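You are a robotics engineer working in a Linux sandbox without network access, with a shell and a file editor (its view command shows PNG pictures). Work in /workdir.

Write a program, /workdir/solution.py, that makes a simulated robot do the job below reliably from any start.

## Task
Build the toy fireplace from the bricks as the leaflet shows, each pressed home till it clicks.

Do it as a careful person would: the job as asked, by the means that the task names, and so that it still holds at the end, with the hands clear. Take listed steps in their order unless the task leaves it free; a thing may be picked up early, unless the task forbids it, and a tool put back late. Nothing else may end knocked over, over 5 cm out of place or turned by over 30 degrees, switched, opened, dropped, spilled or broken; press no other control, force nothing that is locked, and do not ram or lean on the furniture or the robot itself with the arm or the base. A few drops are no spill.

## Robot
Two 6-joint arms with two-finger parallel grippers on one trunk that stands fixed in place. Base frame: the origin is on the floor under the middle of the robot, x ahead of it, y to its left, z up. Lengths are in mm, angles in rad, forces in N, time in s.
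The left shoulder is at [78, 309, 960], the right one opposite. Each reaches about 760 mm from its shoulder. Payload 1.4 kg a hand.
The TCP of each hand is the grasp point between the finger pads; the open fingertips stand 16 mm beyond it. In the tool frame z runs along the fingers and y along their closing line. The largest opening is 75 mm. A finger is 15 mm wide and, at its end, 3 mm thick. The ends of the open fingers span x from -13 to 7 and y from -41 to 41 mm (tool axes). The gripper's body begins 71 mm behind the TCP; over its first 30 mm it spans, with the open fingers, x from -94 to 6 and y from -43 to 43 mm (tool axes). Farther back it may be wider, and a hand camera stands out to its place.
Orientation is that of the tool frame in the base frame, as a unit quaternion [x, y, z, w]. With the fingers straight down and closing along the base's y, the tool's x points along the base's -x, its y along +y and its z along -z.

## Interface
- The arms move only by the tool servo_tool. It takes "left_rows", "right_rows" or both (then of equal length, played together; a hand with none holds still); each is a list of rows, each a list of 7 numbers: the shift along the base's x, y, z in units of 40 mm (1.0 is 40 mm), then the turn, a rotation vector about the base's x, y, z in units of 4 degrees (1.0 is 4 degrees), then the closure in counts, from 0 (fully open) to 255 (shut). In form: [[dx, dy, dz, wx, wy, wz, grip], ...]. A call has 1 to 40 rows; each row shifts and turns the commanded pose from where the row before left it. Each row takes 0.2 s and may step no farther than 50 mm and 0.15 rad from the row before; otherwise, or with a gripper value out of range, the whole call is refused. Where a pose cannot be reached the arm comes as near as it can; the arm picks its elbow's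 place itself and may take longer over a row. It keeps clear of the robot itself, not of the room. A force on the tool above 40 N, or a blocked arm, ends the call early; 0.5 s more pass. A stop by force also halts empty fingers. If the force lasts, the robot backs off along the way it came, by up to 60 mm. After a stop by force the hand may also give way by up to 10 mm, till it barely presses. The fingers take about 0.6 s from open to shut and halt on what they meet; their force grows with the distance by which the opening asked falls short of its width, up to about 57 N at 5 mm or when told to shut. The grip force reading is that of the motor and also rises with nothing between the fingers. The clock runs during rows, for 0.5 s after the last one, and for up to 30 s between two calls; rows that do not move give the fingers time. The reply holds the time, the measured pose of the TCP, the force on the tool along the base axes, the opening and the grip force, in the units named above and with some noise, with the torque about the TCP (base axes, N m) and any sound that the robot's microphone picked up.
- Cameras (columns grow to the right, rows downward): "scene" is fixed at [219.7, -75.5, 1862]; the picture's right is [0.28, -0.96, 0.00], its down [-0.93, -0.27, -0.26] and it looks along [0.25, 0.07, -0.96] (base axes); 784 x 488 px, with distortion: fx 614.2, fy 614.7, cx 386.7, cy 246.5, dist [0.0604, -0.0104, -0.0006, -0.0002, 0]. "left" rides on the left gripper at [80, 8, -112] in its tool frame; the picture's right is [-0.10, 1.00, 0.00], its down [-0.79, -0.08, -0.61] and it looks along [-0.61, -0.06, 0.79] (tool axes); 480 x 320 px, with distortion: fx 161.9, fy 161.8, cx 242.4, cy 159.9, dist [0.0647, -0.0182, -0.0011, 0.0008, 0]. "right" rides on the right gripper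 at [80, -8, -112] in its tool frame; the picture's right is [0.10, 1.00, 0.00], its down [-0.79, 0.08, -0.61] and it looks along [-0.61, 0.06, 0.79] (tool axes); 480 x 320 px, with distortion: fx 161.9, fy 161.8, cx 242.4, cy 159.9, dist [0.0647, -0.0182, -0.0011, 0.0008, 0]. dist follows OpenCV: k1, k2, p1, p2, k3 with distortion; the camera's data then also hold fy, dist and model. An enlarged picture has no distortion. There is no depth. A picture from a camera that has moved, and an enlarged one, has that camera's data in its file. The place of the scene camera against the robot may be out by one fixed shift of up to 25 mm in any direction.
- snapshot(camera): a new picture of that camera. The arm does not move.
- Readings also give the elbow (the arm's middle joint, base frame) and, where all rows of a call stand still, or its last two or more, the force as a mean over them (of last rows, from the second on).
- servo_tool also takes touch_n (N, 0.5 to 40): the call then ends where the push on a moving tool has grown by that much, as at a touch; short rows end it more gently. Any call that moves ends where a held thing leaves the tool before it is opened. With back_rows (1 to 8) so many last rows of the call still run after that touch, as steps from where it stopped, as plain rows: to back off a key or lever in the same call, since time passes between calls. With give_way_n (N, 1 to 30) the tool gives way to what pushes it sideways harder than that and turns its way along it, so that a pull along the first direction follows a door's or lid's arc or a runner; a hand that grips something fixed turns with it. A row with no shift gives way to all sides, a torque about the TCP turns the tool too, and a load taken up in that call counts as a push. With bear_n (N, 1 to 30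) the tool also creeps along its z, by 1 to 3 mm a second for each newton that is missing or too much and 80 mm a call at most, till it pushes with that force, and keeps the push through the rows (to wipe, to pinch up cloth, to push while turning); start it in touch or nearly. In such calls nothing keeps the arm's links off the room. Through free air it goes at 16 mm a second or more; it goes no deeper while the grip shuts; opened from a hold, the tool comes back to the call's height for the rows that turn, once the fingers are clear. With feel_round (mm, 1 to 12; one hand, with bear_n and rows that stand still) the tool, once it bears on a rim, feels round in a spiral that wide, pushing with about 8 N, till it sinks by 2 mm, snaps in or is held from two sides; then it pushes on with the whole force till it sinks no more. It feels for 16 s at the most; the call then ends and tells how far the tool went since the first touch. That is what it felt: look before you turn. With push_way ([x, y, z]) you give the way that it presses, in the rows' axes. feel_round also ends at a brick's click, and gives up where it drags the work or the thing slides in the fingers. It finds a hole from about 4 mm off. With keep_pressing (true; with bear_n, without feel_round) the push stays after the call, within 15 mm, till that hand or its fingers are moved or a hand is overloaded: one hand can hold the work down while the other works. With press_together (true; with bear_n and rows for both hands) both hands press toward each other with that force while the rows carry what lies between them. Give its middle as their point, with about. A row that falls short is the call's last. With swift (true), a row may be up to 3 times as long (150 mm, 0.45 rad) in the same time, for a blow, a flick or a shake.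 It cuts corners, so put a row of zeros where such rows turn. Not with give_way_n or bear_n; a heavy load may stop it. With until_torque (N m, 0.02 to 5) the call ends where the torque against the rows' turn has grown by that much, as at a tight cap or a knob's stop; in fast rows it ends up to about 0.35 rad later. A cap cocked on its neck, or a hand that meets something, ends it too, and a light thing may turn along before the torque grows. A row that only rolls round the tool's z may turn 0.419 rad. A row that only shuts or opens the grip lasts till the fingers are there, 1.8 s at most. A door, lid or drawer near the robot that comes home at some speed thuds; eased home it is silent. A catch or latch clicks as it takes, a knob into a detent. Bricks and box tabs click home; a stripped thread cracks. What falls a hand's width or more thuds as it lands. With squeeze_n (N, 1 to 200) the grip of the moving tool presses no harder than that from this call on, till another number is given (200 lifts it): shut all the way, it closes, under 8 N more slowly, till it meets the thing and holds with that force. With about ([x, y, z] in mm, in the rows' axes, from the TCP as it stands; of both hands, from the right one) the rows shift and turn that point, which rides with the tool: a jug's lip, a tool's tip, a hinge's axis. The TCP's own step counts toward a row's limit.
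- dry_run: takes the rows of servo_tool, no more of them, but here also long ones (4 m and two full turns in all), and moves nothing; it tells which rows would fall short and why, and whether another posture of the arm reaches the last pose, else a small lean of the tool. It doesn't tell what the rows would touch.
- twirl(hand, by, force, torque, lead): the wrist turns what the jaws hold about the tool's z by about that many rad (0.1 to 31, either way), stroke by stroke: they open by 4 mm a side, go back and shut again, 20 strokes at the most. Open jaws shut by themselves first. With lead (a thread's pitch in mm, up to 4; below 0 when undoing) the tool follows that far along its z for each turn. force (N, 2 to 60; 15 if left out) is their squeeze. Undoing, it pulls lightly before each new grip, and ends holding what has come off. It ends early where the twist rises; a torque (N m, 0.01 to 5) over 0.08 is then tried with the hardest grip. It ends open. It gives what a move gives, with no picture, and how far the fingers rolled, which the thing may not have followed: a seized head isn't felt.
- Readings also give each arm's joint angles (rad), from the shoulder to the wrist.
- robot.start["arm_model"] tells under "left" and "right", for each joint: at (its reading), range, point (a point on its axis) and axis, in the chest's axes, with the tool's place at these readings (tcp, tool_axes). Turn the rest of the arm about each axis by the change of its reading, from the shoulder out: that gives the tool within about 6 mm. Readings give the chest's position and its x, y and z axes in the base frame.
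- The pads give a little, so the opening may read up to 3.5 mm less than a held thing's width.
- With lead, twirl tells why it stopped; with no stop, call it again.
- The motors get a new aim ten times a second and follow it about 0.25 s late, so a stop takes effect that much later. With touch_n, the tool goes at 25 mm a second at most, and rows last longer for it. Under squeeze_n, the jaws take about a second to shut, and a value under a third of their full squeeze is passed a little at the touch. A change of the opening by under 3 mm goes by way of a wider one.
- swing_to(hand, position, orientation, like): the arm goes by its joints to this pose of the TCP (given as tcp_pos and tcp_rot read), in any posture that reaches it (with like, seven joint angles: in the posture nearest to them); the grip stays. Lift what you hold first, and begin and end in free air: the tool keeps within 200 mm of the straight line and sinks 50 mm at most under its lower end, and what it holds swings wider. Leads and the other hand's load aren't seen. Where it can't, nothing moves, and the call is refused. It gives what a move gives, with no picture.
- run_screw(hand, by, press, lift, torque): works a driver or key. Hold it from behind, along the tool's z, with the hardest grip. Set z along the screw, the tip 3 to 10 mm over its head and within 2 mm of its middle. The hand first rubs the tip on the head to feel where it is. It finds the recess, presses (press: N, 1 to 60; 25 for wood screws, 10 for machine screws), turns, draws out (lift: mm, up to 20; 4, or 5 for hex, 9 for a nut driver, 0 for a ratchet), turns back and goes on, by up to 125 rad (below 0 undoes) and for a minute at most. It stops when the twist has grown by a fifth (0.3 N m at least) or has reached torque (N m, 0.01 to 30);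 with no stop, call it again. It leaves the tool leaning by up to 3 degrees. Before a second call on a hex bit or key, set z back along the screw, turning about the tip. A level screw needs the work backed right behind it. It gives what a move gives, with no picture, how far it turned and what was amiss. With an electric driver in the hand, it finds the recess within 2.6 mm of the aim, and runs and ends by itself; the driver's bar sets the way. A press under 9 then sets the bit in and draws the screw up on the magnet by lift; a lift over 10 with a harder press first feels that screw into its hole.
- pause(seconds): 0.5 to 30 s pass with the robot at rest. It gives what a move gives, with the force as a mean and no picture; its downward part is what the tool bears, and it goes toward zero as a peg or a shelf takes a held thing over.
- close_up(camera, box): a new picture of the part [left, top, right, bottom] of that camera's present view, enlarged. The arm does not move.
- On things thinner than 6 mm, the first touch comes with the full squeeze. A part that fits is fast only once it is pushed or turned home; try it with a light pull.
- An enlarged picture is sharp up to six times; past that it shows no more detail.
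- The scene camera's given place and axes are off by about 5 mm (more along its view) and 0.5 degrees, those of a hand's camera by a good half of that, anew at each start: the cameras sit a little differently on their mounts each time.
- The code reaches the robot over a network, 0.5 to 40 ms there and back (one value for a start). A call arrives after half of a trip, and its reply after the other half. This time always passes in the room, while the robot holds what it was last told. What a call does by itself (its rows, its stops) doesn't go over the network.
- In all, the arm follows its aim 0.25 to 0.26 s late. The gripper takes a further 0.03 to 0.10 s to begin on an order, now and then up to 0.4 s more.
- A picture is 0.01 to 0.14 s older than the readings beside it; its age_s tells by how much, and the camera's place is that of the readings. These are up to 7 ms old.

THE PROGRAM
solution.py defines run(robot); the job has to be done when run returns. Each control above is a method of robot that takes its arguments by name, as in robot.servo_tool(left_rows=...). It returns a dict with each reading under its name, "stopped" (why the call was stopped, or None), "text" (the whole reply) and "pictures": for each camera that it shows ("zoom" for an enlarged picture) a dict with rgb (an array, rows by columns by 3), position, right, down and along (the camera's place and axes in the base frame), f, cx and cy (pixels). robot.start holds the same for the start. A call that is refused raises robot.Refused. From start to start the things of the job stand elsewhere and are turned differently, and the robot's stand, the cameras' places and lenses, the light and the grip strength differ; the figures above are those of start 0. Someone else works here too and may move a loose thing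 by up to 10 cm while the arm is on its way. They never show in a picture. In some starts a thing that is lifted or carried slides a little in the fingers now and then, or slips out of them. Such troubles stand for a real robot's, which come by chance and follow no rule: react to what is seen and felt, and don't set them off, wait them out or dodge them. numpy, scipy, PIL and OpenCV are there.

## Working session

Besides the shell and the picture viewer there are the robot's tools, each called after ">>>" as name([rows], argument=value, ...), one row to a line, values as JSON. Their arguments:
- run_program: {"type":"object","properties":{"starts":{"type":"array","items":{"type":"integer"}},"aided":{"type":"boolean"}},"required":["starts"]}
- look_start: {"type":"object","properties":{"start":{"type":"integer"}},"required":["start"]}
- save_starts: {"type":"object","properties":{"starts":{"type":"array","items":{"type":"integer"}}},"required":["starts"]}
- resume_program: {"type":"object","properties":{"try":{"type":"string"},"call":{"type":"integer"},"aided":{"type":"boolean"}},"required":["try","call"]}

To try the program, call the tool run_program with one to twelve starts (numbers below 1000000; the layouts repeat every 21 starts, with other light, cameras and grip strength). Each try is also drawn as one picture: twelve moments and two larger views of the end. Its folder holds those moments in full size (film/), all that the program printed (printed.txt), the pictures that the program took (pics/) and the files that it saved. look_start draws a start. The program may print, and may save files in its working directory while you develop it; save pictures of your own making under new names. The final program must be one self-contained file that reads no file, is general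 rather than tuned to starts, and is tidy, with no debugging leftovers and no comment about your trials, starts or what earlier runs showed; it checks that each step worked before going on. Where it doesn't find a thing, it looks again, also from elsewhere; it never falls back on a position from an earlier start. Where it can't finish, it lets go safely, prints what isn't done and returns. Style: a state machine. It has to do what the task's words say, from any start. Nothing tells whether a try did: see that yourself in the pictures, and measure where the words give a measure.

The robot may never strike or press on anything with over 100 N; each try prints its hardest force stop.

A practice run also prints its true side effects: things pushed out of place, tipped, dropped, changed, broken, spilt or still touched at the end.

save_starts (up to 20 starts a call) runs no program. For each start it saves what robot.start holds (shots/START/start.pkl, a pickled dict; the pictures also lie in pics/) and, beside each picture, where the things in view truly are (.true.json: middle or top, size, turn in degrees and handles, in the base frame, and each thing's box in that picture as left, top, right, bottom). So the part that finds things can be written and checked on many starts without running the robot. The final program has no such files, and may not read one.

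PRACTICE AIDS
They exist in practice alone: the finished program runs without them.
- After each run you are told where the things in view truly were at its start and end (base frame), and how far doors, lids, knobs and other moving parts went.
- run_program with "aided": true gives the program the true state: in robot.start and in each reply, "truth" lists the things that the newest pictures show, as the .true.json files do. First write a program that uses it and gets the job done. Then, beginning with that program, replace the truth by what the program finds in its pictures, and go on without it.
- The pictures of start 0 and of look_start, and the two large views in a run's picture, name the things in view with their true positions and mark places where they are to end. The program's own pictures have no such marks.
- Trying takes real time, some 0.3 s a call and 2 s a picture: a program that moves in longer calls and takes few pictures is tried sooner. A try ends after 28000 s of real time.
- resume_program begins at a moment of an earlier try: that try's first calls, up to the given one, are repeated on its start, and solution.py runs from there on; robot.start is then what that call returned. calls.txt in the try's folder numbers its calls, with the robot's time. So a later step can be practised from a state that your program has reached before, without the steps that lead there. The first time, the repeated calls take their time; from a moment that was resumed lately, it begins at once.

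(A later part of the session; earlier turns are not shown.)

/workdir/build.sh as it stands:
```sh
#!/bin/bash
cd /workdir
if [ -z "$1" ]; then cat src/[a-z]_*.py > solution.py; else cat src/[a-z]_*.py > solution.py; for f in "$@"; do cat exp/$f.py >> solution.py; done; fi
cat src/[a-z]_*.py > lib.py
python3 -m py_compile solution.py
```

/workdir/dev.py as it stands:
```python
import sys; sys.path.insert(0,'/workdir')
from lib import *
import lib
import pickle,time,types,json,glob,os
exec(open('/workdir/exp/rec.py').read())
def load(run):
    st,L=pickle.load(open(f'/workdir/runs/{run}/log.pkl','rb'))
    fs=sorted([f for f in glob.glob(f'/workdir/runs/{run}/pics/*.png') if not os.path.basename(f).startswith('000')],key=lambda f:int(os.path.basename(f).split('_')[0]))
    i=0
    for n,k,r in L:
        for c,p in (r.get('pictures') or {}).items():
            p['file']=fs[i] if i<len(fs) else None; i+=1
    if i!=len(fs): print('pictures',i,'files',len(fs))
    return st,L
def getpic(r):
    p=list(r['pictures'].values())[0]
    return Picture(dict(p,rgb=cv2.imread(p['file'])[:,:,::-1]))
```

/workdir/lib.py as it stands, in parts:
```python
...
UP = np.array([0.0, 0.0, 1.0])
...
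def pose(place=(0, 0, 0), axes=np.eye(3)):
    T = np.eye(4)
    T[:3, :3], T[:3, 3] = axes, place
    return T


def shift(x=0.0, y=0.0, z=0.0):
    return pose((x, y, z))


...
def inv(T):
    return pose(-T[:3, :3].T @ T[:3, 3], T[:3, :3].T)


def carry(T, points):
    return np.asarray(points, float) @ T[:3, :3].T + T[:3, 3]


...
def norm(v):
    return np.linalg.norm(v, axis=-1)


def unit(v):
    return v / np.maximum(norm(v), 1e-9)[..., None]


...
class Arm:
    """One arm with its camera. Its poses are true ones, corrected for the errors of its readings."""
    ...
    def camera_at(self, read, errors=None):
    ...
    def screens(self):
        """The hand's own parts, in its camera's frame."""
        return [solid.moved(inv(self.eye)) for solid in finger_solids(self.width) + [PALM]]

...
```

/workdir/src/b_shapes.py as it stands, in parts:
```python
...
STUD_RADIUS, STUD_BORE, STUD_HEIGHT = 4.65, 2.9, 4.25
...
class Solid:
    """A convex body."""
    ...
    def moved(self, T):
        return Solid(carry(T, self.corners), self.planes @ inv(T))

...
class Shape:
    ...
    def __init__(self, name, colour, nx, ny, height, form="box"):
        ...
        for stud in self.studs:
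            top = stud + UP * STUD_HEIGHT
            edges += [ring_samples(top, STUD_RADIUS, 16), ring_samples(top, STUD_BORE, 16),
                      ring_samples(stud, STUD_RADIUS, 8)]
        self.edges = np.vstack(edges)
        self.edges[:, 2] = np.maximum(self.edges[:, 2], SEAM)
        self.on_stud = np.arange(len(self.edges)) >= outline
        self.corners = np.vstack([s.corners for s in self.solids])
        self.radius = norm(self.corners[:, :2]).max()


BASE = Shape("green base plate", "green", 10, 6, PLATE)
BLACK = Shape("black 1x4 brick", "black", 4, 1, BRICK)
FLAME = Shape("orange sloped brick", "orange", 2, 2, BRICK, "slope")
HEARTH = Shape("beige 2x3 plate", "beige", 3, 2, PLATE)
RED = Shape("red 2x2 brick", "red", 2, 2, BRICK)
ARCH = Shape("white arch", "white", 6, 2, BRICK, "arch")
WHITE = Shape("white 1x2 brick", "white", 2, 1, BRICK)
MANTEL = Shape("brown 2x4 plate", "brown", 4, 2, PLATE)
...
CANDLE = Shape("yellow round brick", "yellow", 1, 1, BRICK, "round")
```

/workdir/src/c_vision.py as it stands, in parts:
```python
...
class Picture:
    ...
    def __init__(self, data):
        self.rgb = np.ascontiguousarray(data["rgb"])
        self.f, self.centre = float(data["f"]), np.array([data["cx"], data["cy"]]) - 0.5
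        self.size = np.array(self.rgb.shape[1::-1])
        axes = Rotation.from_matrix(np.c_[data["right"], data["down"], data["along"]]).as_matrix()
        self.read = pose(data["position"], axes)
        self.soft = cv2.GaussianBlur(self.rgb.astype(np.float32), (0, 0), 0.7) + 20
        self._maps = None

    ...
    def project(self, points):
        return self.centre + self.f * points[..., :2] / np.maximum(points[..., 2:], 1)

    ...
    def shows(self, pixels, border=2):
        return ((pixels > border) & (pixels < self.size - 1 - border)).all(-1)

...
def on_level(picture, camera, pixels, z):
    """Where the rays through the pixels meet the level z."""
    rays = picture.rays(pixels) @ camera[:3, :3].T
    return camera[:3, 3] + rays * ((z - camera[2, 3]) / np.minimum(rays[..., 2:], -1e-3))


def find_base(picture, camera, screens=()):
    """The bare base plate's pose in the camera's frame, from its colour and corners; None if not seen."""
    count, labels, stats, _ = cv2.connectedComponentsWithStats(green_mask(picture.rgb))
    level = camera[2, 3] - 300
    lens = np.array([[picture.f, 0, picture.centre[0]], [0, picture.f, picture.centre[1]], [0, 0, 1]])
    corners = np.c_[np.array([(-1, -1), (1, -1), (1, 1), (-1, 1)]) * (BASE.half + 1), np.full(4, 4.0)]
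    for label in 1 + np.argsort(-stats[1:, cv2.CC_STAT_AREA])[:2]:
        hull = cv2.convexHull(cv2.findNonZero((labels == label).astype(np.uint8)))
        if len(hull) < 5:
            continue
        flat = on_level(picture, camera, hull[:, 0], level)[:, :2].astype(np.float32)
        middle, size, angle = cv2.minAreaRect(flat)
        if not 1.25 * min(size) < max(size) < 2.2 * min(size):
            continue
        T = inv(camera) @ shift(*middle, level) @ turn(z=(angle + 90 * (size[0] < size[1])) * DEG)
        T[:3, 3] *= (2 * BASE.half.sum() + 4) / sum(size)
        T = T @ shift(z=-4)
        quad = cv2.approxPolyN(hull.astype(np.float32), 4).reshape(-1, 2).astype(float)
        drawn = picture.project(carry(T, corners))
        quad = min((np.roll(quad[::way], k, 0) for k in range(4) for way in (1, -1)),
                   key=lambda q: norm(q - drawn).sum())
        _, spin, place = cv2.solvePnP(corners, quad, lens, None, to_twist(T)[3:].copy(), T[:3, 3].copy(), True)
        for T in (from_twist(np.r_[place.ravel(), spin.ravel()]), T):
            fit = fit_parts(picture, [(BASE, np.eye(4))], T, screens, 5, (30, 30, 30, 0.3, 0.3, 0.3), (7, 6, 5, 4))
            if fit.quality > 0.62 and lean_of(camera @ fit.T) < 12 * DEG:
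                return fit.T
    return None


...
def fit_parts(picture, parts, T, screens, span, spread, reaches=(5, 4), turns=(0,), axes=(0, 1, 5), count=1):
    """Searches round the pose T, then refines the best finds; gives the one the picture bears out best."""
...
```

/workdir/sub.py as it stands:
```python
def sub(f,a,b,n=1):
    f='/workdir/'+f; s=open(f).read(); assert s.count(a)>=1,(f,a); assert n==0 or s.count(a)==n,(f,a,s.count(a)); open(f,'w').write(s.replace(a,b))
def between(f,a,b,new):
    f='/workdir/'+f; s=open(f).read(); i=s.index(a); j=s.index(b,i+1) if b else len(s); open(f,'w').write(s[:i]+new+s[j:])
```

>>> run_program(starts=[3,12,13,16,19,2], aided=true)

```text
start 3: the program ran to its end; ended at 94 s after 112 calls; force stops 0; side effects: none; picture: runs/012_start3/film.png
truly, at the start (base frame, mm): green base plate middle [506.0, -114.0, 745.0], turned 97.0 degrees; black one-by-four brick middle [689.0, 91.0, 752.0], turned 13.0 degrees; black one-by-four brick middle [404.0, -231.0, 752.0], turned -67.0 degrees; orange two-by-two sloped brick middle [374.0, -543.0, 752.0], turned 51.0 degrees; beige two-by-three building plate middle [562.0, 113.0, 745.0], turned 146.0 degrees; beige two-by-three building plate middle [504.0, -548.0, 745.0], turned 65.0 degrees; red two-by-two brick middle [485.0, 170.0, 752.0], turned -47.0 degrees; red two-by-two brick middle [569.0, 216.0, 752.0], turned -173.0 degrees; red two-by-two brick middle [557.0, 299.0, 752.0], turned -21.0 degrees; red two-by-two brick middle [425.0, -426.0, 752.0], turned -35.0 degrees; white two-by-six arch brick middle [540.0, -313.0, 752.0], turned -160.0 degrees; white one-by-two brick middle [397.0, -155.0, 752.0], turned -112.0 degrees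; white one-by-two brick middle [408.0, -85.0, 752.0], turned 168.0 degrees; brown two-by-four building plate middle [466.0, 247.0, 745.0], turned -80.0 degrees; brown two-by-four building plate middle [608.0, -36.0, 745.0], turned -105.0 degrees; grey two-by-two sloped brick middle [417.0, -364.0, 752.0], turned -104.0 degrees
truly, at the end (base frame, mm): green base plate middle [506.0, -114.0, 745.0], turned 97.0 degrees; black one-by-four brick middle [689.0, 91.0, 752.0], turned 13.0 degrees; black one-by-four brick middle [404.0, -231.0, 752.0], turned -67.0 degrees; orange two-by-two sloped brick middle [374.0, -543.0, 752.0], turned 51.0 degrees; beige two-by-three building plate middle [562.0, 113.0, 745.0], turned 146.0 degrees; beige two-by-three building plate middle [504.0, -548.0, 745.0], turned 65.0 degrees; red two-by-two brick middle [485.0, 170.0, 752.0], turned -47.0 degrees; red two-by-two brick middle [569.0, 216.0, 752.0], turned -173.0 degrees; red two-by-two brick middle [557.0, 299.0, 752.0], turned -21.0 degrees; red two-by-two brick middle [425.0, -426.0, 752.0], turned -35.0 degrees; white two-by-six arch brick middle [540.0, -313.0, 752.0], turned -160.0 degrees; white one-by-two brick middle [397.0, -155.0, 752.0], turned -112.0 degrees; white one-by-two brick middle [408.0, -85.0, 752.0], turned 168.0 degrees; brown two-by-four building plate middle [466.0, 247.0, 745.0], turned -80.0 degrees; brown two-by-four building plate middle [608.0, -36.0, 745.0], turned -105.0 degrees; grey two-by-two sloped brick middle [417.0, -364.0, 752.0], turned -104.0 degrees
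plate 8 [ 517.86 -117.14  734.3     0.      0.     95.54]
right 6 3 [ 496.89 -113.32  741.54    0.      0.     96.74]
left 12 3 [ 500.23 -120.66  739.79    0.      0.     95.98]

start 12: the program ran to its end; ended at 91 s after 109 calls; force stops 0; side effects: none; picture: runs/012_start12/film.png
truly, at the start (base frame, mm): green base plate middle [547.0, -202.0, 745.0], turned -91.0 degrees; black one-by-four brick middle [532.0, 239.0, 752.0], turned 14.0 degrees; black one-by-four brick middle [395.0, -424.0, 752.0], turned -28.0 degrees; orange two-by-two sloped brick middle [483.0, -591.0, 752.0], turned 168.0 degrees; beige two-by-three building plate middle [704.0, 220.0, 745.0], turned -5.0 degrees; beige two-by-three building plate middle [449.0, -256.0, 745.0], turned 174.0 degrees; red two-by-two brick middle [381.0, 33.0, 752.0], turned 59.0 degrees; red two-by-two brick middle [535.0, -23.0, 752.0], turned -31.0 degrees; red two-by-two brick middle [527.0, -87.0, 752.0], turned -2.0 degrees; red two-by-two brick middle [567.0, -342.0, 752.0], turned 125.0 degrees; white two-by-six arch brick middle [678.0, -237.0, 752.0], turned -146.0 degrees; white one-by-two brick middle [368.0, -542.0, 752.0], turned -79.0 degrees; white one-by-two brick middle [731.0, 43.0, 752.0], turned 163.0 degrees; brown two-by-four building plate middle [494.0, 51.0, 745.0], turned 118.0 degrees; brown two-by-four building plate middle [386.0, -184.0, 745.0], turned -107.0 degrees; grey two-by-two sloped brick middle [641.0, -363.0, 752.0], turned -155.0 degrees
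truly, at the end (base frame, mm): green base plate middle [547.0, -202.0, 745.0], turned -91.0 degrees; black one-by-four brick middle [532.0, 239.0, 752.0], turned 14.0 degrees; black one-by-four brick middle [395.0, -424.0, 752.0], turned -28.0 degrees; orange two-by-two sloped brick middle [483.0, -591.0, 752.0], turned 168.0 degrees; beige two-by-three building plate middle [704.0, 220.0, 745.0], turned -5.0 degrees; beige two-by-three building plate middle [449.0, -256.0, 745.0], turned 174.0 degrees; red two-by-two brick middle [381.0, 33.0, 752.0], turned 59.0 degrees; red two-by-two brick middle [535.0, -23.0, 752.0], turned -31.0 degrees; red two-by-two brick middle [527.0, -87.0, 752.0], turned -2.0 degrees; red two-by-two brick middle [567.0, -342.0, 752.0], turned 125.0 degrees; white two-by-six arch brick middle [678.0, -237.0, 752.0], turned -146.0 degrees; white one-by-two brick middle [368.0, -542.0, 752.0], turned -79.0 degrees; white one-by-two brick middle [731.0, 43.0, 752.0], turned 163.0 degrees; brown two-by-four building plate middle [494.0, 51.0, 745.0], turned 118.0 degrees; brown two-by-four building plate middle [386.0, -184.0, 745.0], turned -107.0 degrees; grey two-by-two sloped brick middle [641.0, -363.0, 752.0], turned -155.0 degrees
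plate 5 [ 556.36 -206.99  742.28    0.      0.     93.48]
right 6 3 [ 544.27 -195.04  741.48    0.      0.     89.94]
left 12 3 [ 547.19 -206.54  739.67    0.      0.     88.81]

start 13: the program ran to its end; ended at 94 s after 109 calls; force stops 0; side effects: none; picture: runs/012_start13/film.png
truly, at the start (base frame, mm): green base plate middle [486.0, -8.0, 745.0], turned 125.0 degrees; black one-by-four brick middle [411.0, 336.0, 752.0], turned -4.0 degrees; black one-by-four brick middle [524.0, -385.0, 752.0], turned 5.0 degrees; orange two-by-two sloped brick middle [363.0, -54.0, 752.0], turned -141.0 degrees; beige two-by-three building plate middle [678.0, -13.0, 745.0], turned 92.0 degrees; beige two-by-three building plate middle [485.0, -327.0, 745.0], turned -92.0 degrees; red two-by-two brick middle [675.0, 310.0, 752.0], turned -172.0 degrees; red two-by-two brick middle [646.0, 99.0, 752.0], turned -164.0 degrees; red two-by-two brick middle [432.0, 157.0, 752.0], turned 100.0 degrees; red two-by-two brick middle [616.0, -86.0, 752.0], turned -162.0 degrees; white two-by-six arch brick middle [502.0, -189.0, 752.0], turned -87.0 degrees; white one-by-two brick middle [600.0, -318.0, 752.0], turned 98.0 degrees; white one-by-two brick middle [557.0, 121.0, 752.0], turned -179.0 degrees; brown two-by-four building plate middle [550.0, 346.0, 745.0], turned 107.0 degrees; brown two-by-four building plate middle [565.0, 210.0, 745.0], turned -46.0 degrees; grey two-by-two sloped brick middle [693.0, -275.0, 752.0], turned -86.0 degrees
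truly, at the end (base frame, mm): green base plate middle [486.0, -8.0, 745.0], turned 125.0 degrees; black one-by-four brick middle [411.0, 336.0, 752.0], turned -4.0 degrees; black one-by-four brick middle [524.0, -385.0, 752.0], turned 5.0 degrees; orange two-by-two sloped brick middle [363.0, -54.0, 752.0], turned -141.0 degrees; beige two-by-three building plate middle [678.0, -13.0, 745.0], turned 92.0 degrees; beige two-by-three building plate middle [485.0, -327.0, 745.0], turned -92.0 degrees; red two-by-two brick middle [675.0, 310.0, 752.0], turned -172.0 degrees; red two-by-two brick middle [646.0, 99.0, 752.0], turned -164.0 degrees; red two-by-two brick middle [432.0, 157.0, 752.0], turned 100.0 degrees; red two-by-two brick middle [616.0, -86.0, 752.0], turned -162.0 degrees; white two-by-six arch brick middle [502.0, -189.0, 752.0], turned -87.0 degrees; white one-by-two brick middle [600.0, -318.0, 752.0], turned 98.0 degrees; white one-by-two brick middle [557.0, 121.0, 752.0], turned -179.0 degrees; brown two-by-four building plate middle [550.0, 346.0, 745.0], turned 107.0 degrees; brown two-by-four building plate middle [565.0, 210.0, 745.0], turned -46.0 degrees; grey two-by-two sloped brick middle [693.0, -275.0, 752.0], turned -86.0 degrees
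plate 5 [497.79  -6.49 743.52   0.     0.   125.56]
right 6 3 [479.25  -4.66 739.22   0.     0.   125.77]
left 12 3 [486.2  -11.74 738.54   0.     0.   124.58]

start 16: the program ran to its end; ended at 92 s after 109 calls; force stops 0; side effects: none; picture: runs/012_start16/film.png
truly, at the start (base frame, mm): green base plate middle [664.0, -100.0, 745.0], turned 77.0 degrees; black one-by-four brick middle [483.0, -26.0, 752.0], turned -138.0 degrees; black one-by-four brick middle [539.0, -283.0, 752.0], turned 5.0 degrees; orange two-by-two sloped brick middle [663.0, -259.0, 752.0], turned -76.0 degrees; beige two-by-three building plate middle [430.0, 387.0, 745.0], turned -54.0 degrees; beige two-by-three building plate middle [455.0, -236.0, 745.0], turned 122.0 degrees; red two-by-two brick middle [621.0, 68.0, 752.0], turned -171.0 degrees; red two-by-two brick middle [600.0, 205.0, 752.0], turned 156.0 degrees; red two-by-two brick middle [627.0, 275.0, 752.0], turned -110.0 degrees; red two-by-two brick middle [724.0, -401.0, 752.0], turned 136.0 degrees; white two-by-six arch brick middle [449.0, -117.0, 752.0], turned 24.0 degrees; white one-by-two brick middle [470.0, -381.0, 752.0], turned 122.0 degrees; white one-by-two brick middle [450.0, 238.0, 752.0], turned 42.0 degrees; brown two-by-four building plate middle [528.0, 291.0, 745.0], turned 167.0 degrees; brown two-by-four building plate middle [503.0, 86.0, 745.0], turned -80.0 degrees; grey two-by-two sloped brick middle [533.0, -498.0, 752.0], turned 130.0 degrees
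truly, at the end (base frame, mm): green base plate middle [664.0, -100.0, 745.0], turned 77.0 degrees; black one-by-four brick middle [483.0, -26.0, 752.0], turned -138.0 degrees; black one-by-four brick middle [539.0, -283.0, 752.0], turned 5.0 degrees; orange two-by-two sloped brick middle [663.0, -259.0, 752.0], turned -76.0 degrees; beige two-by-three building plate middle [430.0, 387.0, 745.0], turned -54.0 degrees; beige two-by-three building plate middle [455.0, -236.0, 745.0], turned 122.0 degrees; red two-by-two brick middle [621.0, 68.0, 752.0], turned -171.0 degrees; red two-by-two brick middle [600.0, 205.0, 752.0], turned 156.0 degrees; red two-by-two brick middle [627.0, 275.0, 752.0], turned -110.0 degrees; red two-by-two brick middle [724.0, -401.0, 752.0], turned 136.0 degrees; white two-by-six arch brick middle [449.0, -117.0, 752.0], turned 24.0 degrees; white one-by-two brick middle [470.0, -381.0, 752.0], turned 122.0 degrees; white one-by-two brick middle [450.0, 238.0, 752.0], turned 42.0 degrees; brown two-by-four building plate middle [528.0, 291.0, 745.0], turned 167.0 degrees; brown two-by-four building plate middle [503.0, 86.0, 745.0], turned -80.0 degrees; grey two-by-two sloped brick middle [533.0, -498.0, 752.0], turned 130.0 degrees
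plate 5 [ 663.68 -104.54  728.29    0.      0.     75.64]
right 6 3 [ 674.7  -100.54  737.28    0.      0.     77.22]
left 12 3 [673.52 -97.75 738.06   0.     0.    77.46]

start 19: the program ran to its end; ended at 98 s after 114 calls; force stops 0; side effects: none; picture: runs/012_start19/film.png
truly, at the start (base frame, mm): green base plate middle [472.0, 76.0, 745.0], turned 42.0 degrees; black one-by-four brick middle [671.0, 154.0, 752.0], turned -140.0 degrees; black one-by-four brick middle [500.0, -82.0, 752.0], turned -77.0 degrees; orange two-by-two sloped brick middle [401.0, -151.0, 752.0], turned 77.0 degrees; beige two-by-three building plate middle [750.0, 368.0, 745.0], turned 138.0 degrees; beige two-by-three building plate middle [568.0, -417.0, 745.0], turned -16.0 degrees; red two-by-two brick middle [506.0, 476.0, 752.0], turned 72.0 degrees; red two-by-two brick middle [633.0, 265.0, 752.0], turned 53.0 degrees; red two-by-two brick middle [639.0, 70.0, 752.0], turned -8.0 degrees; red two-by-two brick middle [561.0, -337.0, 752.0], turned 75.0 degrees; white two-by-six arch brick middle [581.0, -158.0, 752.0], turned -53.0 degrees; white one-by-two brick middle [427.0, -470.0, 752.0], turned -166.0 degrees; white one-by-two brick middle [549.0, 266.0, 752.0], turned -30.0 degrees; brown two-by-four building plate middle [534.0, 338.0, 745.0], turned -3.0 degrees; brown two-by-four building plate middle [464.0, 237.0, 745.0], turned -169.0 degrees; grey two-by-two sloped brick middle [411.0, -256.0, 752.0], turned -172.0 degrees
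truly, at the end (base frame, mm): green base plate middle [472.0, 76.0, 745.0], turned 42.0 degrees; black one-by-four brick middle [671.0, 154.0, 752.0], turned -140.0 degrees; black one-by-four brick middle [500.0, -82.0, 752.0], turned -77.0 degrees; orange two-by-two sloped brick middle [401.0, -151.0, 752.0], turned 77.0 degrees; beige two-by-three building plate middle [750.0, 368.0, 745.0], turned 138.0 degrees; beige two-by-three building plate middle [568.0, -417.0, 745.0], turned -16.0 degrees; red two-by-two brick middle [506.0, 476.0, 752.0], turned 72.0 degrees; red two-by-two brick middle [633.0, 265.0, 752.0], turned 53.0 degrees; red two-by-two brick middle [639.0, 70.0, 752.0], turned -8.0 degrees; red two-by-two brick middle [561.0, -337.0, 752.0], turned 75.0 degrees; white two-by-six arch brick middle [581.0, -158.0, 752.0], turned -53.0 degrees; white one-by-two brick middle [549.0, 266.0, 752.0], turned -30.0 degrees; brown two-by-four building plate middle [534.0, 338.0, 745.0], turned -3.0 degrees; brown two-by-four building plate middle [464.0, 237.0, 745.0], turned -169.0 degrees; grey two-by-two sloped brick middle [411.0, -256.0, 752.0], turned -172.0 degrees; grey two-by-two sloped brick middle [612.0, -4.0, 752.0], turned 41.0 degrees
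plate 10 [470.95  70.83 737.73   0.     0.    41.44]
right 6 3 [470.26  76.29 742.56   0.     0.    41.9 ]
left 12 3 [472.28  73.9  740.16   0.     0.    41.65]

start 2: the program ran to its end; ended at 96 s after 109 calls; force stops 0; side effects: none; picture: runs/012_start2/film.png
truly, at the start (base frame, mm): green base plate middle [531.0, -170.0, 745.0], turned -89.0 degrees; black one-by-four brick middle [405.0, 37.0, 752.0], turned 88.0 degrees; black one-by-four brick middle [539.0, -359.0, 752.0], turned -106.0 degrees; orange two-by-two sloped brick middle [475.0, -375.0, 752.0], turned 86.0 degrees; beige two-by-three building plate middle [491.0, -30.0, 745.0], turned 4.0 degrees; beige two-by-three building plate middle [423.0, -45.0, 745.0], turned 90.0 degrees; red two-by-two brick middle [708.0, 96.0, 752.0], turned -79.0 degrees; red two-by-two brick middle [463.0, 301.0, 752.0], turned -17.0 degrees; red two-by-two brick middle [590.0, 37.0, 752.0], turned 1.0 degrees; red two-by-two brick middle [621.0, -210.0, 752.0], turned 72.0 degrees; white two-by-six arch brick middle [371.0, -365.0, 752.0], turned -115.0 degrees; white one-by-two brick middle [381.0, -262.0, 752.0], turned 137.0 degrees; white one-by-two brick middle [650.0, -35.0, 752.0], turned -167.0 degrees; brown two-by-four building plate middle [426.0, 214.0, 745.0], turned -38.0 degrees; brown two-by-four building plate middle [406.0, -151.0, 745.0], turned -64.0 degrees; grey two-by-two sloped brick middle [454.0, -485.0, 752.0], turned -26.0 degrees
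truly, at the end (base frame, mm): green base plate middle [531.0, -170.0, 745.0], turned -89.0 degrees; black one-by-four brick middle [405.0, 37.0, 752.0], turned 88.0 degrees; black one-by-four brick middle [539.0, -359.0, 752.0], turned -106.0 degrees; orange two-by-two sloped brick middle [475.0, -375.0, 752.0], turned 86.0 degrees; beige two-by-three building plate middle [491.0, -30.0, 745.0], turned 4.0 degrees; beige two-by-three building plate middle [423.0, -45.0, 745.0], turned 90.0 degrees; red two-by-two brick middle [708.0, 96.0, 752.0], turned -79.0 degrees; red two-by-two brick middle [463.0, 301.0, 752.0], turned -17.0 degrees; red two-by-two brick middle [590.0, 37.0, 752.0], turned 1.0 degrees; red two-by-two brick middle [621.0, -210.0, 752.0], turned 72.0 degrees; white two-by-six arch brick middle [371.0, -365.0, 752.0], turned -115.0 degrees; white one-by-two brick middle [381.0, -262.0, 752.0], turned 137.0 degrees; white one-by-two brick middle [650.0, -35.0, 752.0], turned -167.0 degrees; brown two-by-four building plate middle [426.0, 214.0, 745.0], turned -38.0 degrees; brown two-by-four building plate middle [406.0, -151.0, 745.0], turned -64.0 degrees; grey two-by-two sloped brick middle [454.0, -485.0, 752.0], turned -26.0 degrees
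plate 5 [ 533.41 -159.5   740.76    0.      0.     87.23]
right 6 3 [ 526.38 -176.82  741.6     0.      0.     90.12]
left 12 3 [ 527.69 -183.06  739.63    0.      0.     89.69]
```

```bash
cd /workdir; ls runs
```

```text
002_start1
003_start0
004_start12
005_start13
005_start4
006_start0
006_start6
007_start4
008_start4
009_start8
010_start25
010_start8
011_start8
012_start12
012_start13
012_start16
012_start19
012_start2
012_start3
```

```bash
cd /workdir
cat >> dev.py <<'EOF'
def survey(run):
    st,L=load(run); o=pickle.load(open(f'/workdir/runs/{run}/out.pkl','rb'))
    A={h:Arm(types.SimpleNamespace(start=st),h) for h in ('left','right')}
    for h,a in A.items(): a.errors,a.eye=o['arms'][h]; a.width=46
    V=[]
    for d in o['pics']:
        p=getpic(L[d['call']][2]); a=A[d['side']]; V.append((d,p,a.camera_at(p.read),a.screens()))
    return A,o['B'],V,st
EOF
cat > tmp/t.py <<'EOF'
import sys; sys.path.insert(0,'/workdir')
from dev import *
rows=[]
for s in (3,13,16):
    A,B,V,st=survey(f'012_start{s}')
    g=lambda side,pose,box:[v[1].rgb for v in V if (v[0]['side'],v[0]['pose'],v[0]['box'])==(side,pose,box)][0]
    rows.append(np.hstack([g('right',0,0),g('right',1,1),g('right',3,0),g('right',0,5)]))
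cv2.imwrite('tmp/a.png',np.vstack(rows)[:,:,::-1])
EOF
python3 tmp/t.py
```

```text
(no output)
```

View /workdir/tmp/a.png

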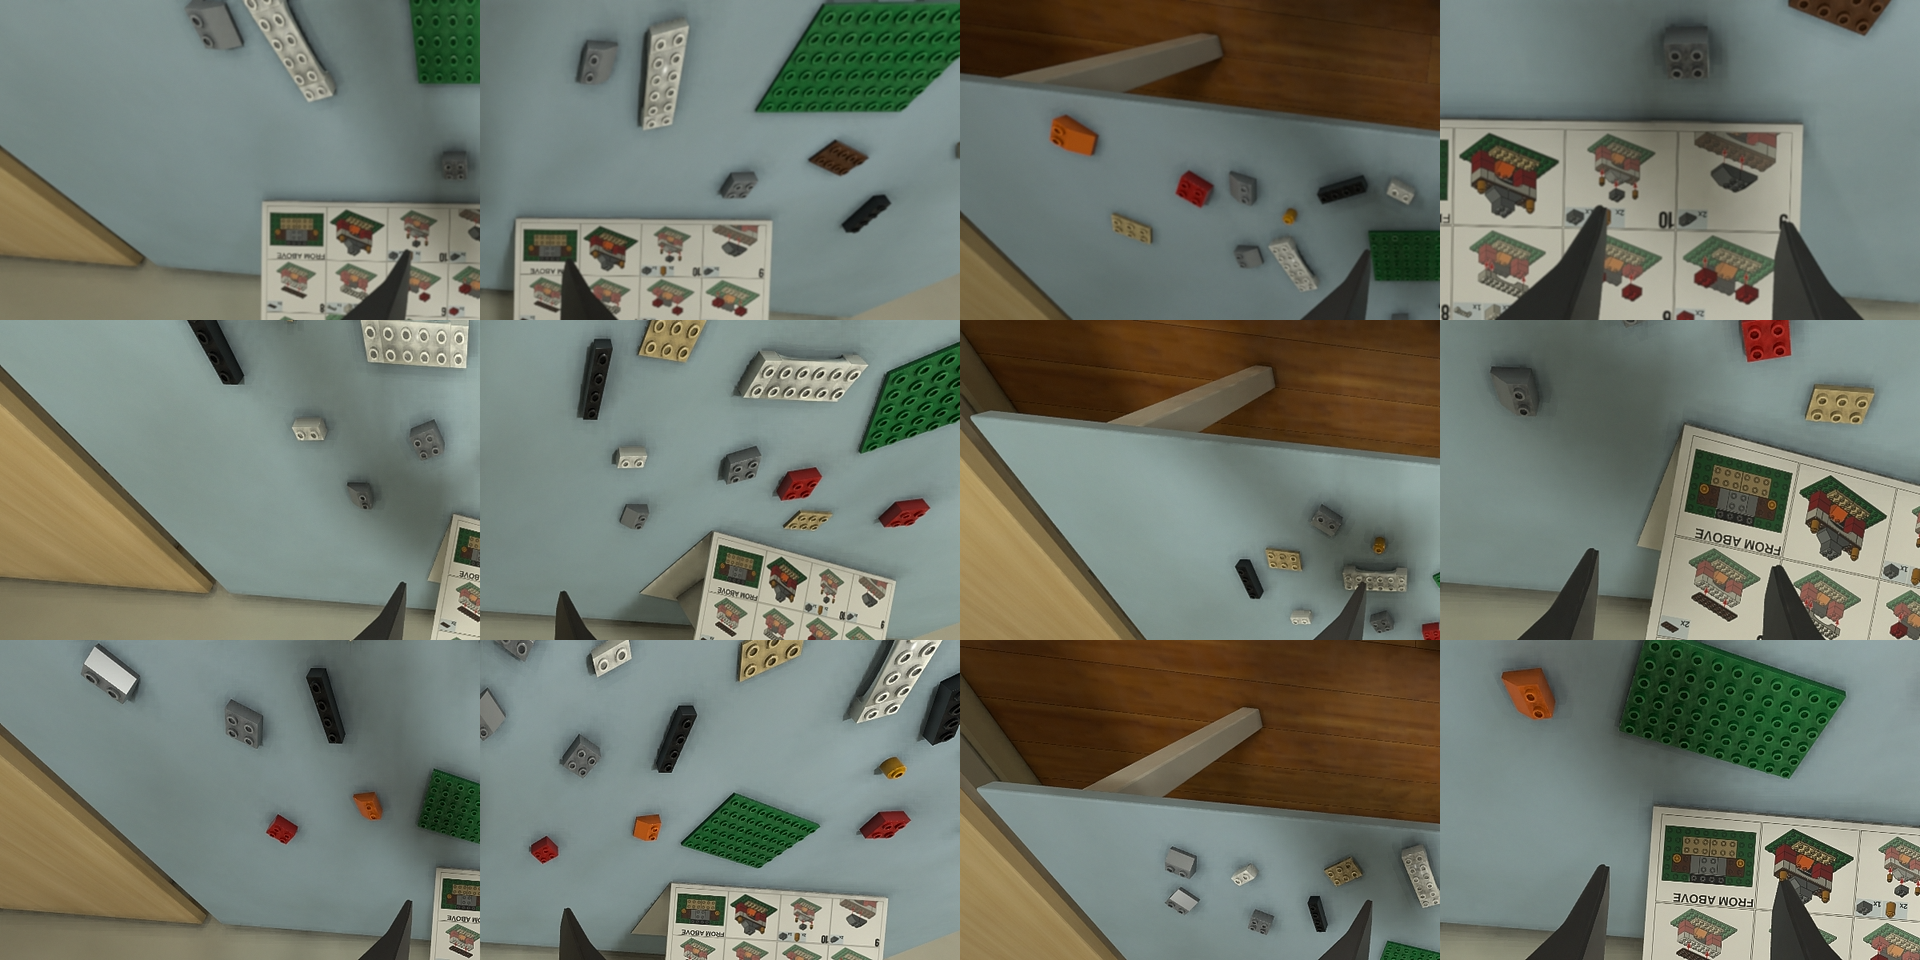

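```bash
cd /workdir && cat > src/e_table.py <<'EOF'

# ---------------------------------------------------------------- the table and what lies on it

def tint(rgb):
    """A colour without its brightness."""
    logs = np.log(np.asarray(rgb, float) + 8)
    return logs - logs.mean(-1, keepdims=True)


def disc(radius):
    return cv2.getStructuringElement(cv2.MORPH_ELLIPSE, (2 * int(round(radius)) + 1,) * 2)


def silhouette(picture, solids, grow=0):
    """The pixels that the solids (camera frame) cover."""
    mask = np.zeros(picture.rgb.shape[:2], np.uint8)
    for solid in solids:
        if solid.corners[:, 2].max() > 20:
            pixels = np.clip(picture.project(solid.corners), -30000, 30000)
            cv2.fillConvexPoly(mask, cv2.convexHull(pixels.round().astype(np.int32)), 1)
    return cv2.dilate(mask, disc(grow))


def colour_round(picture, T):
    """The table's colour round the base plate, which has the pose T in the camera's frame."""
    outer, inner = (silhouette(picture, [Solid(carry(T, BASE.corners * scale))]) for scale in (1.5, 1.15))
    return np.median(picture.rgb[outer > inner], 0)


def bare_table(picture, colour):
    """The pixels of the large smooth regions that have the table's tint."""
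    logs = np.log(cv2.GaussianBlur(picture.soft, (0, 0), 0.9))
    steep = np.sqrt(sum(cv2.Sobel(logs, cv2.CV_32F, *way) ** 2 for way in ((1, 0), (0, 1))).mean(2)) / 8
    off = norm(tint(cv2.GaussianBlur(picture.rgb, (0, 0), 1.5)) - tint(colour))
    smooth = cv2.morphologyEx(((steep < 0.028) & (off < 0.14)).astype(np.uint8), cv2.MORPH_OPEN, disc(2))
    count, labels, stats, _ = cv2.connectedComponentsWithStats(smooth, connectivity=4)
    large = [k for k in range(1, count) if stats[k, cv2.CC_STAT_AREA] > 3000 and np.median(off[labels == k]) < 0.07]
    return cv2.dilate(np.isin(labels, large).astype(np.uint8), disc(1))


class Piece:
    """A loose brick and its pose."""

    def __init__(self, shape, place):
        self.shape, self.place, self.failures = shape, place, 0

    @property
    def middle(self):
        return carry(self.place, self.shape.middle)


class Table:
    """A map of where the table's top was seen."""

    CELL, SIZE = 2.5, (480, 880)

    def __init__(self, level):
        self.level = level
        self.frame = shift(0, -self.CELL * self.SIZE[1] / 2, level) @ np.diag([self.CELL, self.CELL, 1, 1])
        self.top = np.zeros(self.SIZE[::-1], np.uint8)
        self.fence, self.inset = np.zeros((0, 3)), np.zeros(self.top.shape)

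    def places(self, mask):
        rows, columns = np.nonzero(mask)
        return carry(self.frame, np.c_[columns, rows, 0 * rows])

    def flat(self, picture, camera, mask):
        """A mask of the picture, laid on the map."""
        H = picture.lens @ (inv(camera) @ self.frame)[:3][:, [0, 1, 3]]
        ahead = H[2, 0] * np.arange(self.SIZE[0]) + H[2, 1] * np.arange(self.SIZE[1])[:, None] + H[2, 2] > 0
        return cv2.warpPerspective(mask, H, self.SIZE, flags=cv2.WARP_INVERSE_MAP | cv2.INTER_NEAREST) * ahead

    def add(self, pictures, camera, screens, colour, known):
        """Enters pictures from one place. Gives the middle and radius of each small patch that is not explained."""
        bare, hidden, viewed = (np.zeros_like(self.top) for _ in range(3))
        solids = screens + [shape.hull.moved(inv(camera) @ place) for shape, place in known]
        for picture in pictures:
            hand = silhouette(picture, screens, 4)
            bare |= self.flat(picture, camera, bare_table(picture, colour) & ~hand)
            hidden |= self.flat(picture, camera, silhouette(picture, solids, 4))
            viewed |= self.flat(picture, camera, 1 - hand)
        self.top |= bare
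        patches = cv2.morphologyEx(bare, cv2.MORPH_CLOSE, disc(40 / self.CELL)) & viewed & ~bare & ~hidden
        count, labels = cv2.connectedComponents(cv2.morphologyEx(patches, cv2.MORPH_OPEN, disc(2)))
        found = [self.places(labels == k) for k in range(1, count)]
        return [(p.mean(0), norm(p - p.mean(0)).max()) for p in found if len(p) * self.CELL ** 2 > 200]

    def outline(self, base):
        """Finds the table's edges. All but the near one count as a fence: the leaflet or a wall may stand there."""
        corners = carry(inv(self.frame) @ base, BASE.corners * 1.3)[:, :2].astype(np.int32)
        cv2.fillConvexPoly(self.top, cv2.convexHull(corners), 1)
        top = cv2.morphologyEx(self.top, cv2.MORPH_CLOSE, disc(40 / self.CELL))
        labels = cv2.connectedComponents(top)[1]
        top = (labels == labels[tuple(corners.mean(0).astype(int)[::-1])]).astype(np.uint8)
        self.inset = cv2.distanceTransform(top, cv2.DIST_L2, 5) * self.CELL
        soft = cv2.GaussianBlur(top.astype(np.float32), (0, 0), 8)
        rim = top > cv2.erode(top, disc(1))
        outward = -unit(np.stack(np.gradient(soft)[::-1] + (0 * soft,), -1)[rim])
        far = np.flatnonzero(outward[:, 0] > -0.5)[::3]
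        self.fence = np.vstack([self.places(rim)[far] + height * (UP + 0.2 * outward[far] * (1, 0, 0))
                                for height in (5, 25, 50, 80, 110, 140, 170, 200, 230)])

    def depth(self, points):
        """How far each point lies inside the table's edges."""
        cells = np.clip(carry(inv(self.frame), points)[..., :2].round().astype(int), 0, np.array(self.SIZE) - 1)
        return self.inset[cells[..., 1], cells[..., 0]]


def identify(picture, camera, screens, mask, level, shapes):
    """Which of the shapes, standing on the level, the masked pixels show: (score, shape, pose), the best first."""
    pixels = np.argwhere(mask)[:, ::-1]
    found = []
    for shape in shapes:
        middle = on_level(picture, camera, pixels, level + shape.middle[2]).mean(0)
        turns = (0,) if shape.form == "round" else np.arange(0, shape.period, 2.2 / shape.radius)
        fit = fit_parts(picture, alone(shape), inv(camera) @ shift(*middle[:2], level), screens, 9,
                        (4, 4, 3, 0.01, 0.01, 0.1), turns=turns, count=4)
        own = silhouette(picture, [shape.hull.moved(fit.T)], 2)
        overlap = (own & mask).sum() / max((own | mask).sum(), 1)
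        found.append((fit.quality, overlap, shape, camera @ fit.T))
    return sorted(found, key=lambda item: -item[0] - item[1])
EOF
python3 - <<'EOF'
from sub import *
sub('src/b_shapes.py','''        self.radius = norm(self.corners[:, :2]).max()
''','''        self.radius = norm(self.corners[:, :2]).max()
        self.middle = UP * (height + STUD_HEIGHT / 2) / 2
        self.hull = Solid(self.edges[ConvexHull(self.edges[:, :3]).vertices, :3])
        self.skin = self.edges[::2, :3]


def alone(shape):
    return [(shape, np.eye(4))]
''')
sub('src/c_vision.py','''        self.size = np.array''','''        self.lens = np.array([[self.f, 0, self.centre[0]], [0, self.f, self.centre[1]], [0, 0, 1]])
        self.size = np.array''')
sub('src/c_vision.py','''    lens = np.array([[picture.f, 0, picture.centre[0]], [0, picture.f, picture.centre[1]], [0, 0, 1]])
''','')
sub('src/c_vision.py','quad, lens,','quad, picture.lens,')
EOF
./build.sh; cat > tmp/sv.py <<'EOF'
import sys; sys.path.insert(0,'/workdir')
from dev import *
ALL=[BLACK,FLAME,HEARTH,RED,ARCH,WHITE,MANTEL,CANDLE]
ims=[]
for s in (3,13,16,12,19,2):
    A,B,V,st=survey(f'012_start{s}')
    tb=Table(B[2,3]); col={}
    for d,p,cam,sc in V:
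        if d['box']<2 and p.shows(p.project(carry(inv(cam),B[:3,3])),30): col[d['side']]=colour_round(p,inv(cam)@B)
    print(s,col)
    if len(col)<2: col={h:list(col.values())[0] for h in A}
    P=[]; im=np.zeros(tb.top.shape+(3,),np.uint8)
    for i in range(0,len(V),8):
        d,p,cam,sc=V[i]
        P+=tb.add([V[i][1],V[i+1][1]],cam,sc,col[d['side']],[(BASE,B)])
        for q in (V[i][1],V[i+1][1]):
            m=(tb.flat(q,cam,1-silhouette(q,sc,4))>0)&(im.sum(2)==0)
            for c in range(3): im[m,c]=tb.flat(q,cam,np.ascontiguousarray(q.rgb[:,:,2-c]))[m]
    tb.outline(B)
    im[tb.top>0]=im[tb.top>0]//2+np.array([110,60,60],np.uint8)
    for c,r in P: cv2.circle(im,tuple(carry(np.linalg.inv(tb.frame),c)[:2].astype(int)),int(r/2.5),(0,255,255),1)
    for c in tb.fence[tb.fence[:,2]<B[2,3]+10]: cv2.circle(im,tuple(carry(np.linalg.inv(tb.frame),c)[:2].astype(int)),1,(0,0,255),-1)
    ims.append(im[80:800].transpose(1,0,2)[::-1,::-1])
cv2.imwrite('tmp/a.png',np.vstack([np.hstack(ims[:3]),np.hstack(ims[3:])]))
EOF
sed -i 's/carry(inv(self.frame)/carry(np.linalg.inv(self.frame)/' src/e_table.py; ./build.sh; time python3 tmp/sv.py
```

```text
3 {'right': array([65., 41., 18.]), 'left': array([166., 188., 191.])}
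13 {'left': array([130., 153., 152.])}
16 {'right': array([108.,  69.,  33.]), 'left': array([ 99., 100.,  91.])}
12 {'right': array([102., 113., 102.]), 'left': array([144., 161., 154.])}
19 {'left': array([114.,  79.,  35.])}
2 {'right': array([94., 64., 31.]), 'left': array([157., 175., 169.])}
real	0m10.378s
user	0m10.877s
sys	0m0.655s
```

View /workdir/tmp/a.png

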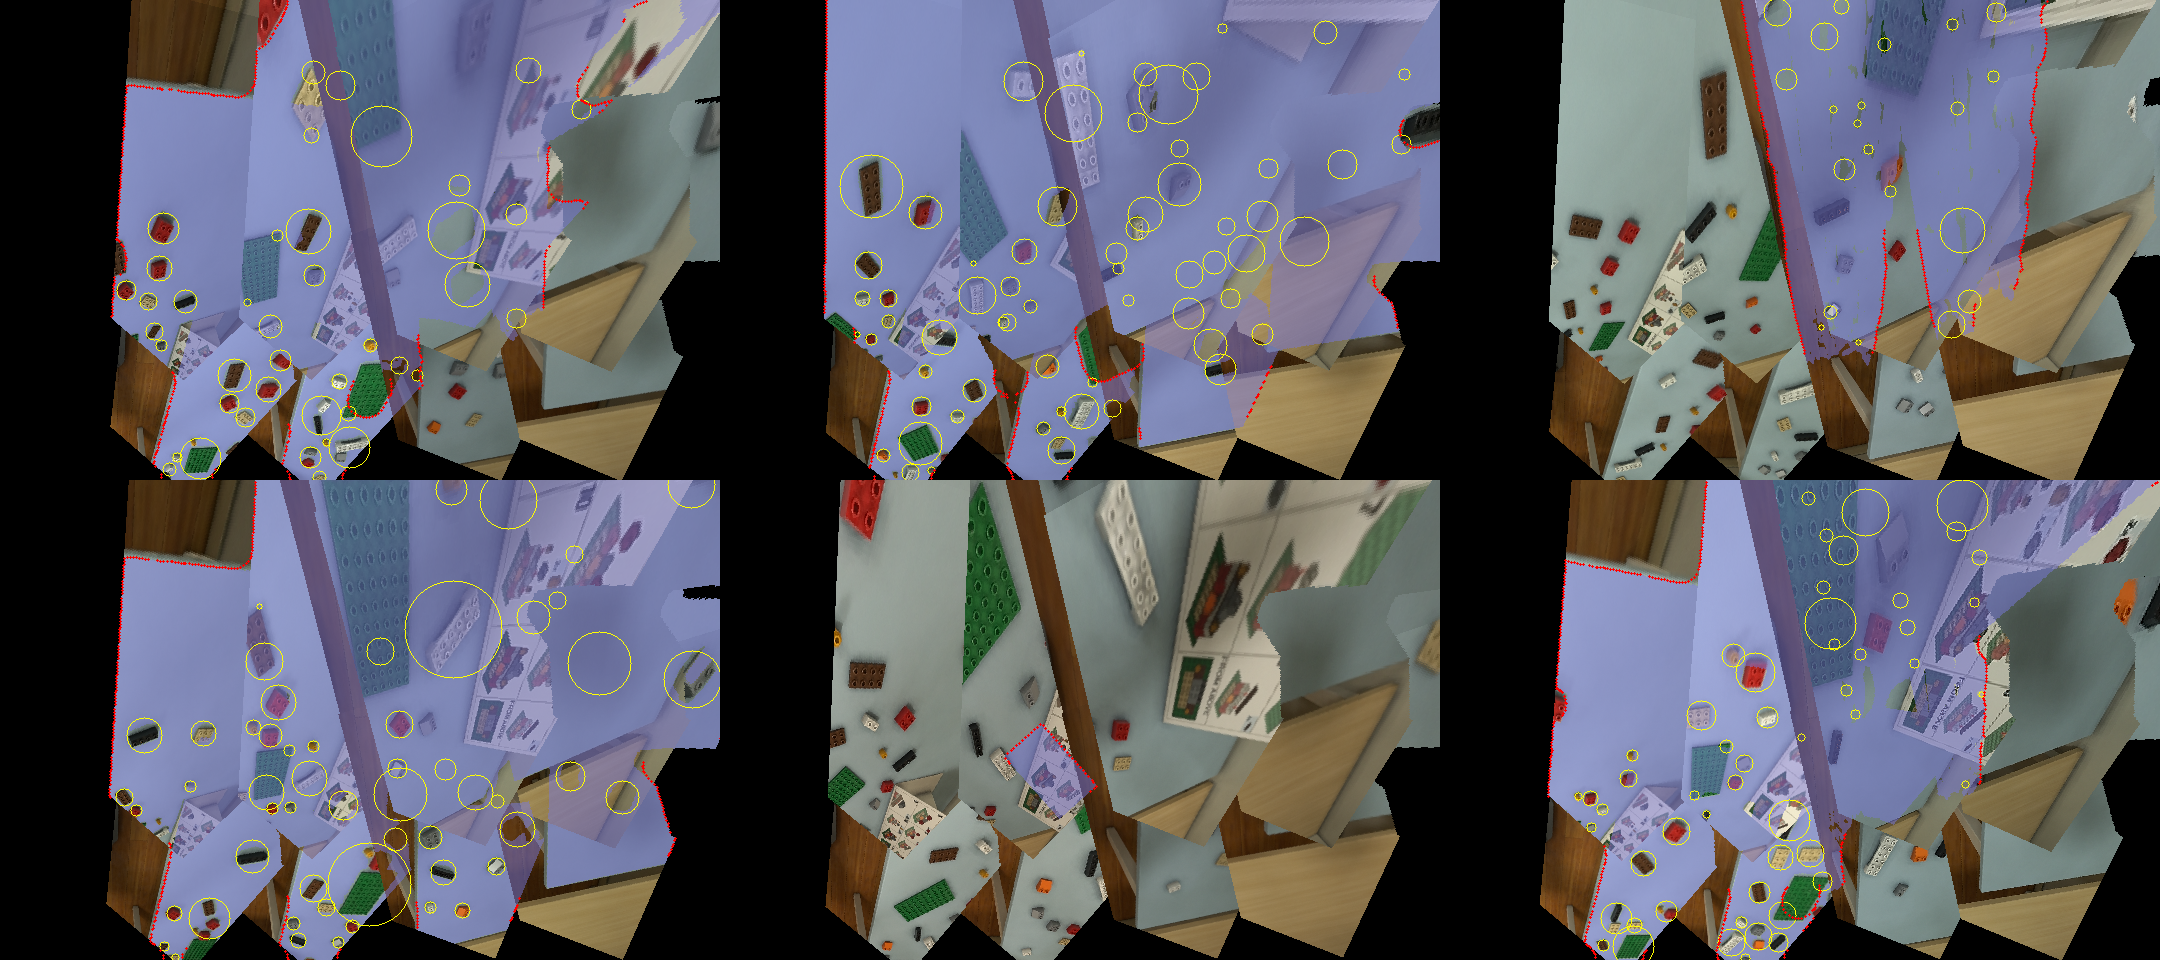

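```bash
cd /workdir && sed -i 's/a.camera_at(p.read)/a.camera_at(p.read@inv(a.mount))/' dev.py && sed -i 's/im\[80:800\]/im[120:760,40:440]/' tmp/sv.py && python3 tmp/sv.py
```

```text
3 {'right': array([108., 123., 121.]), 'left': array([153., 174., 176.])}
13 {'right': array([144., 163., 159.]), 'left': array([132., 154., 153.])}
16 {'right': array([134., 151., 150.]), 'left': array([128., 145., 138.])}
12 {'right': array([115., 128., 120.]), 'left': array([143., 158., 152.])}
19 {'right': array([132., 145., 142.]), 'left': array([150., 160., 150.])}
2 {'right': array([103., 119., 116.]), 'left': array([154., 172., 166.])}
```

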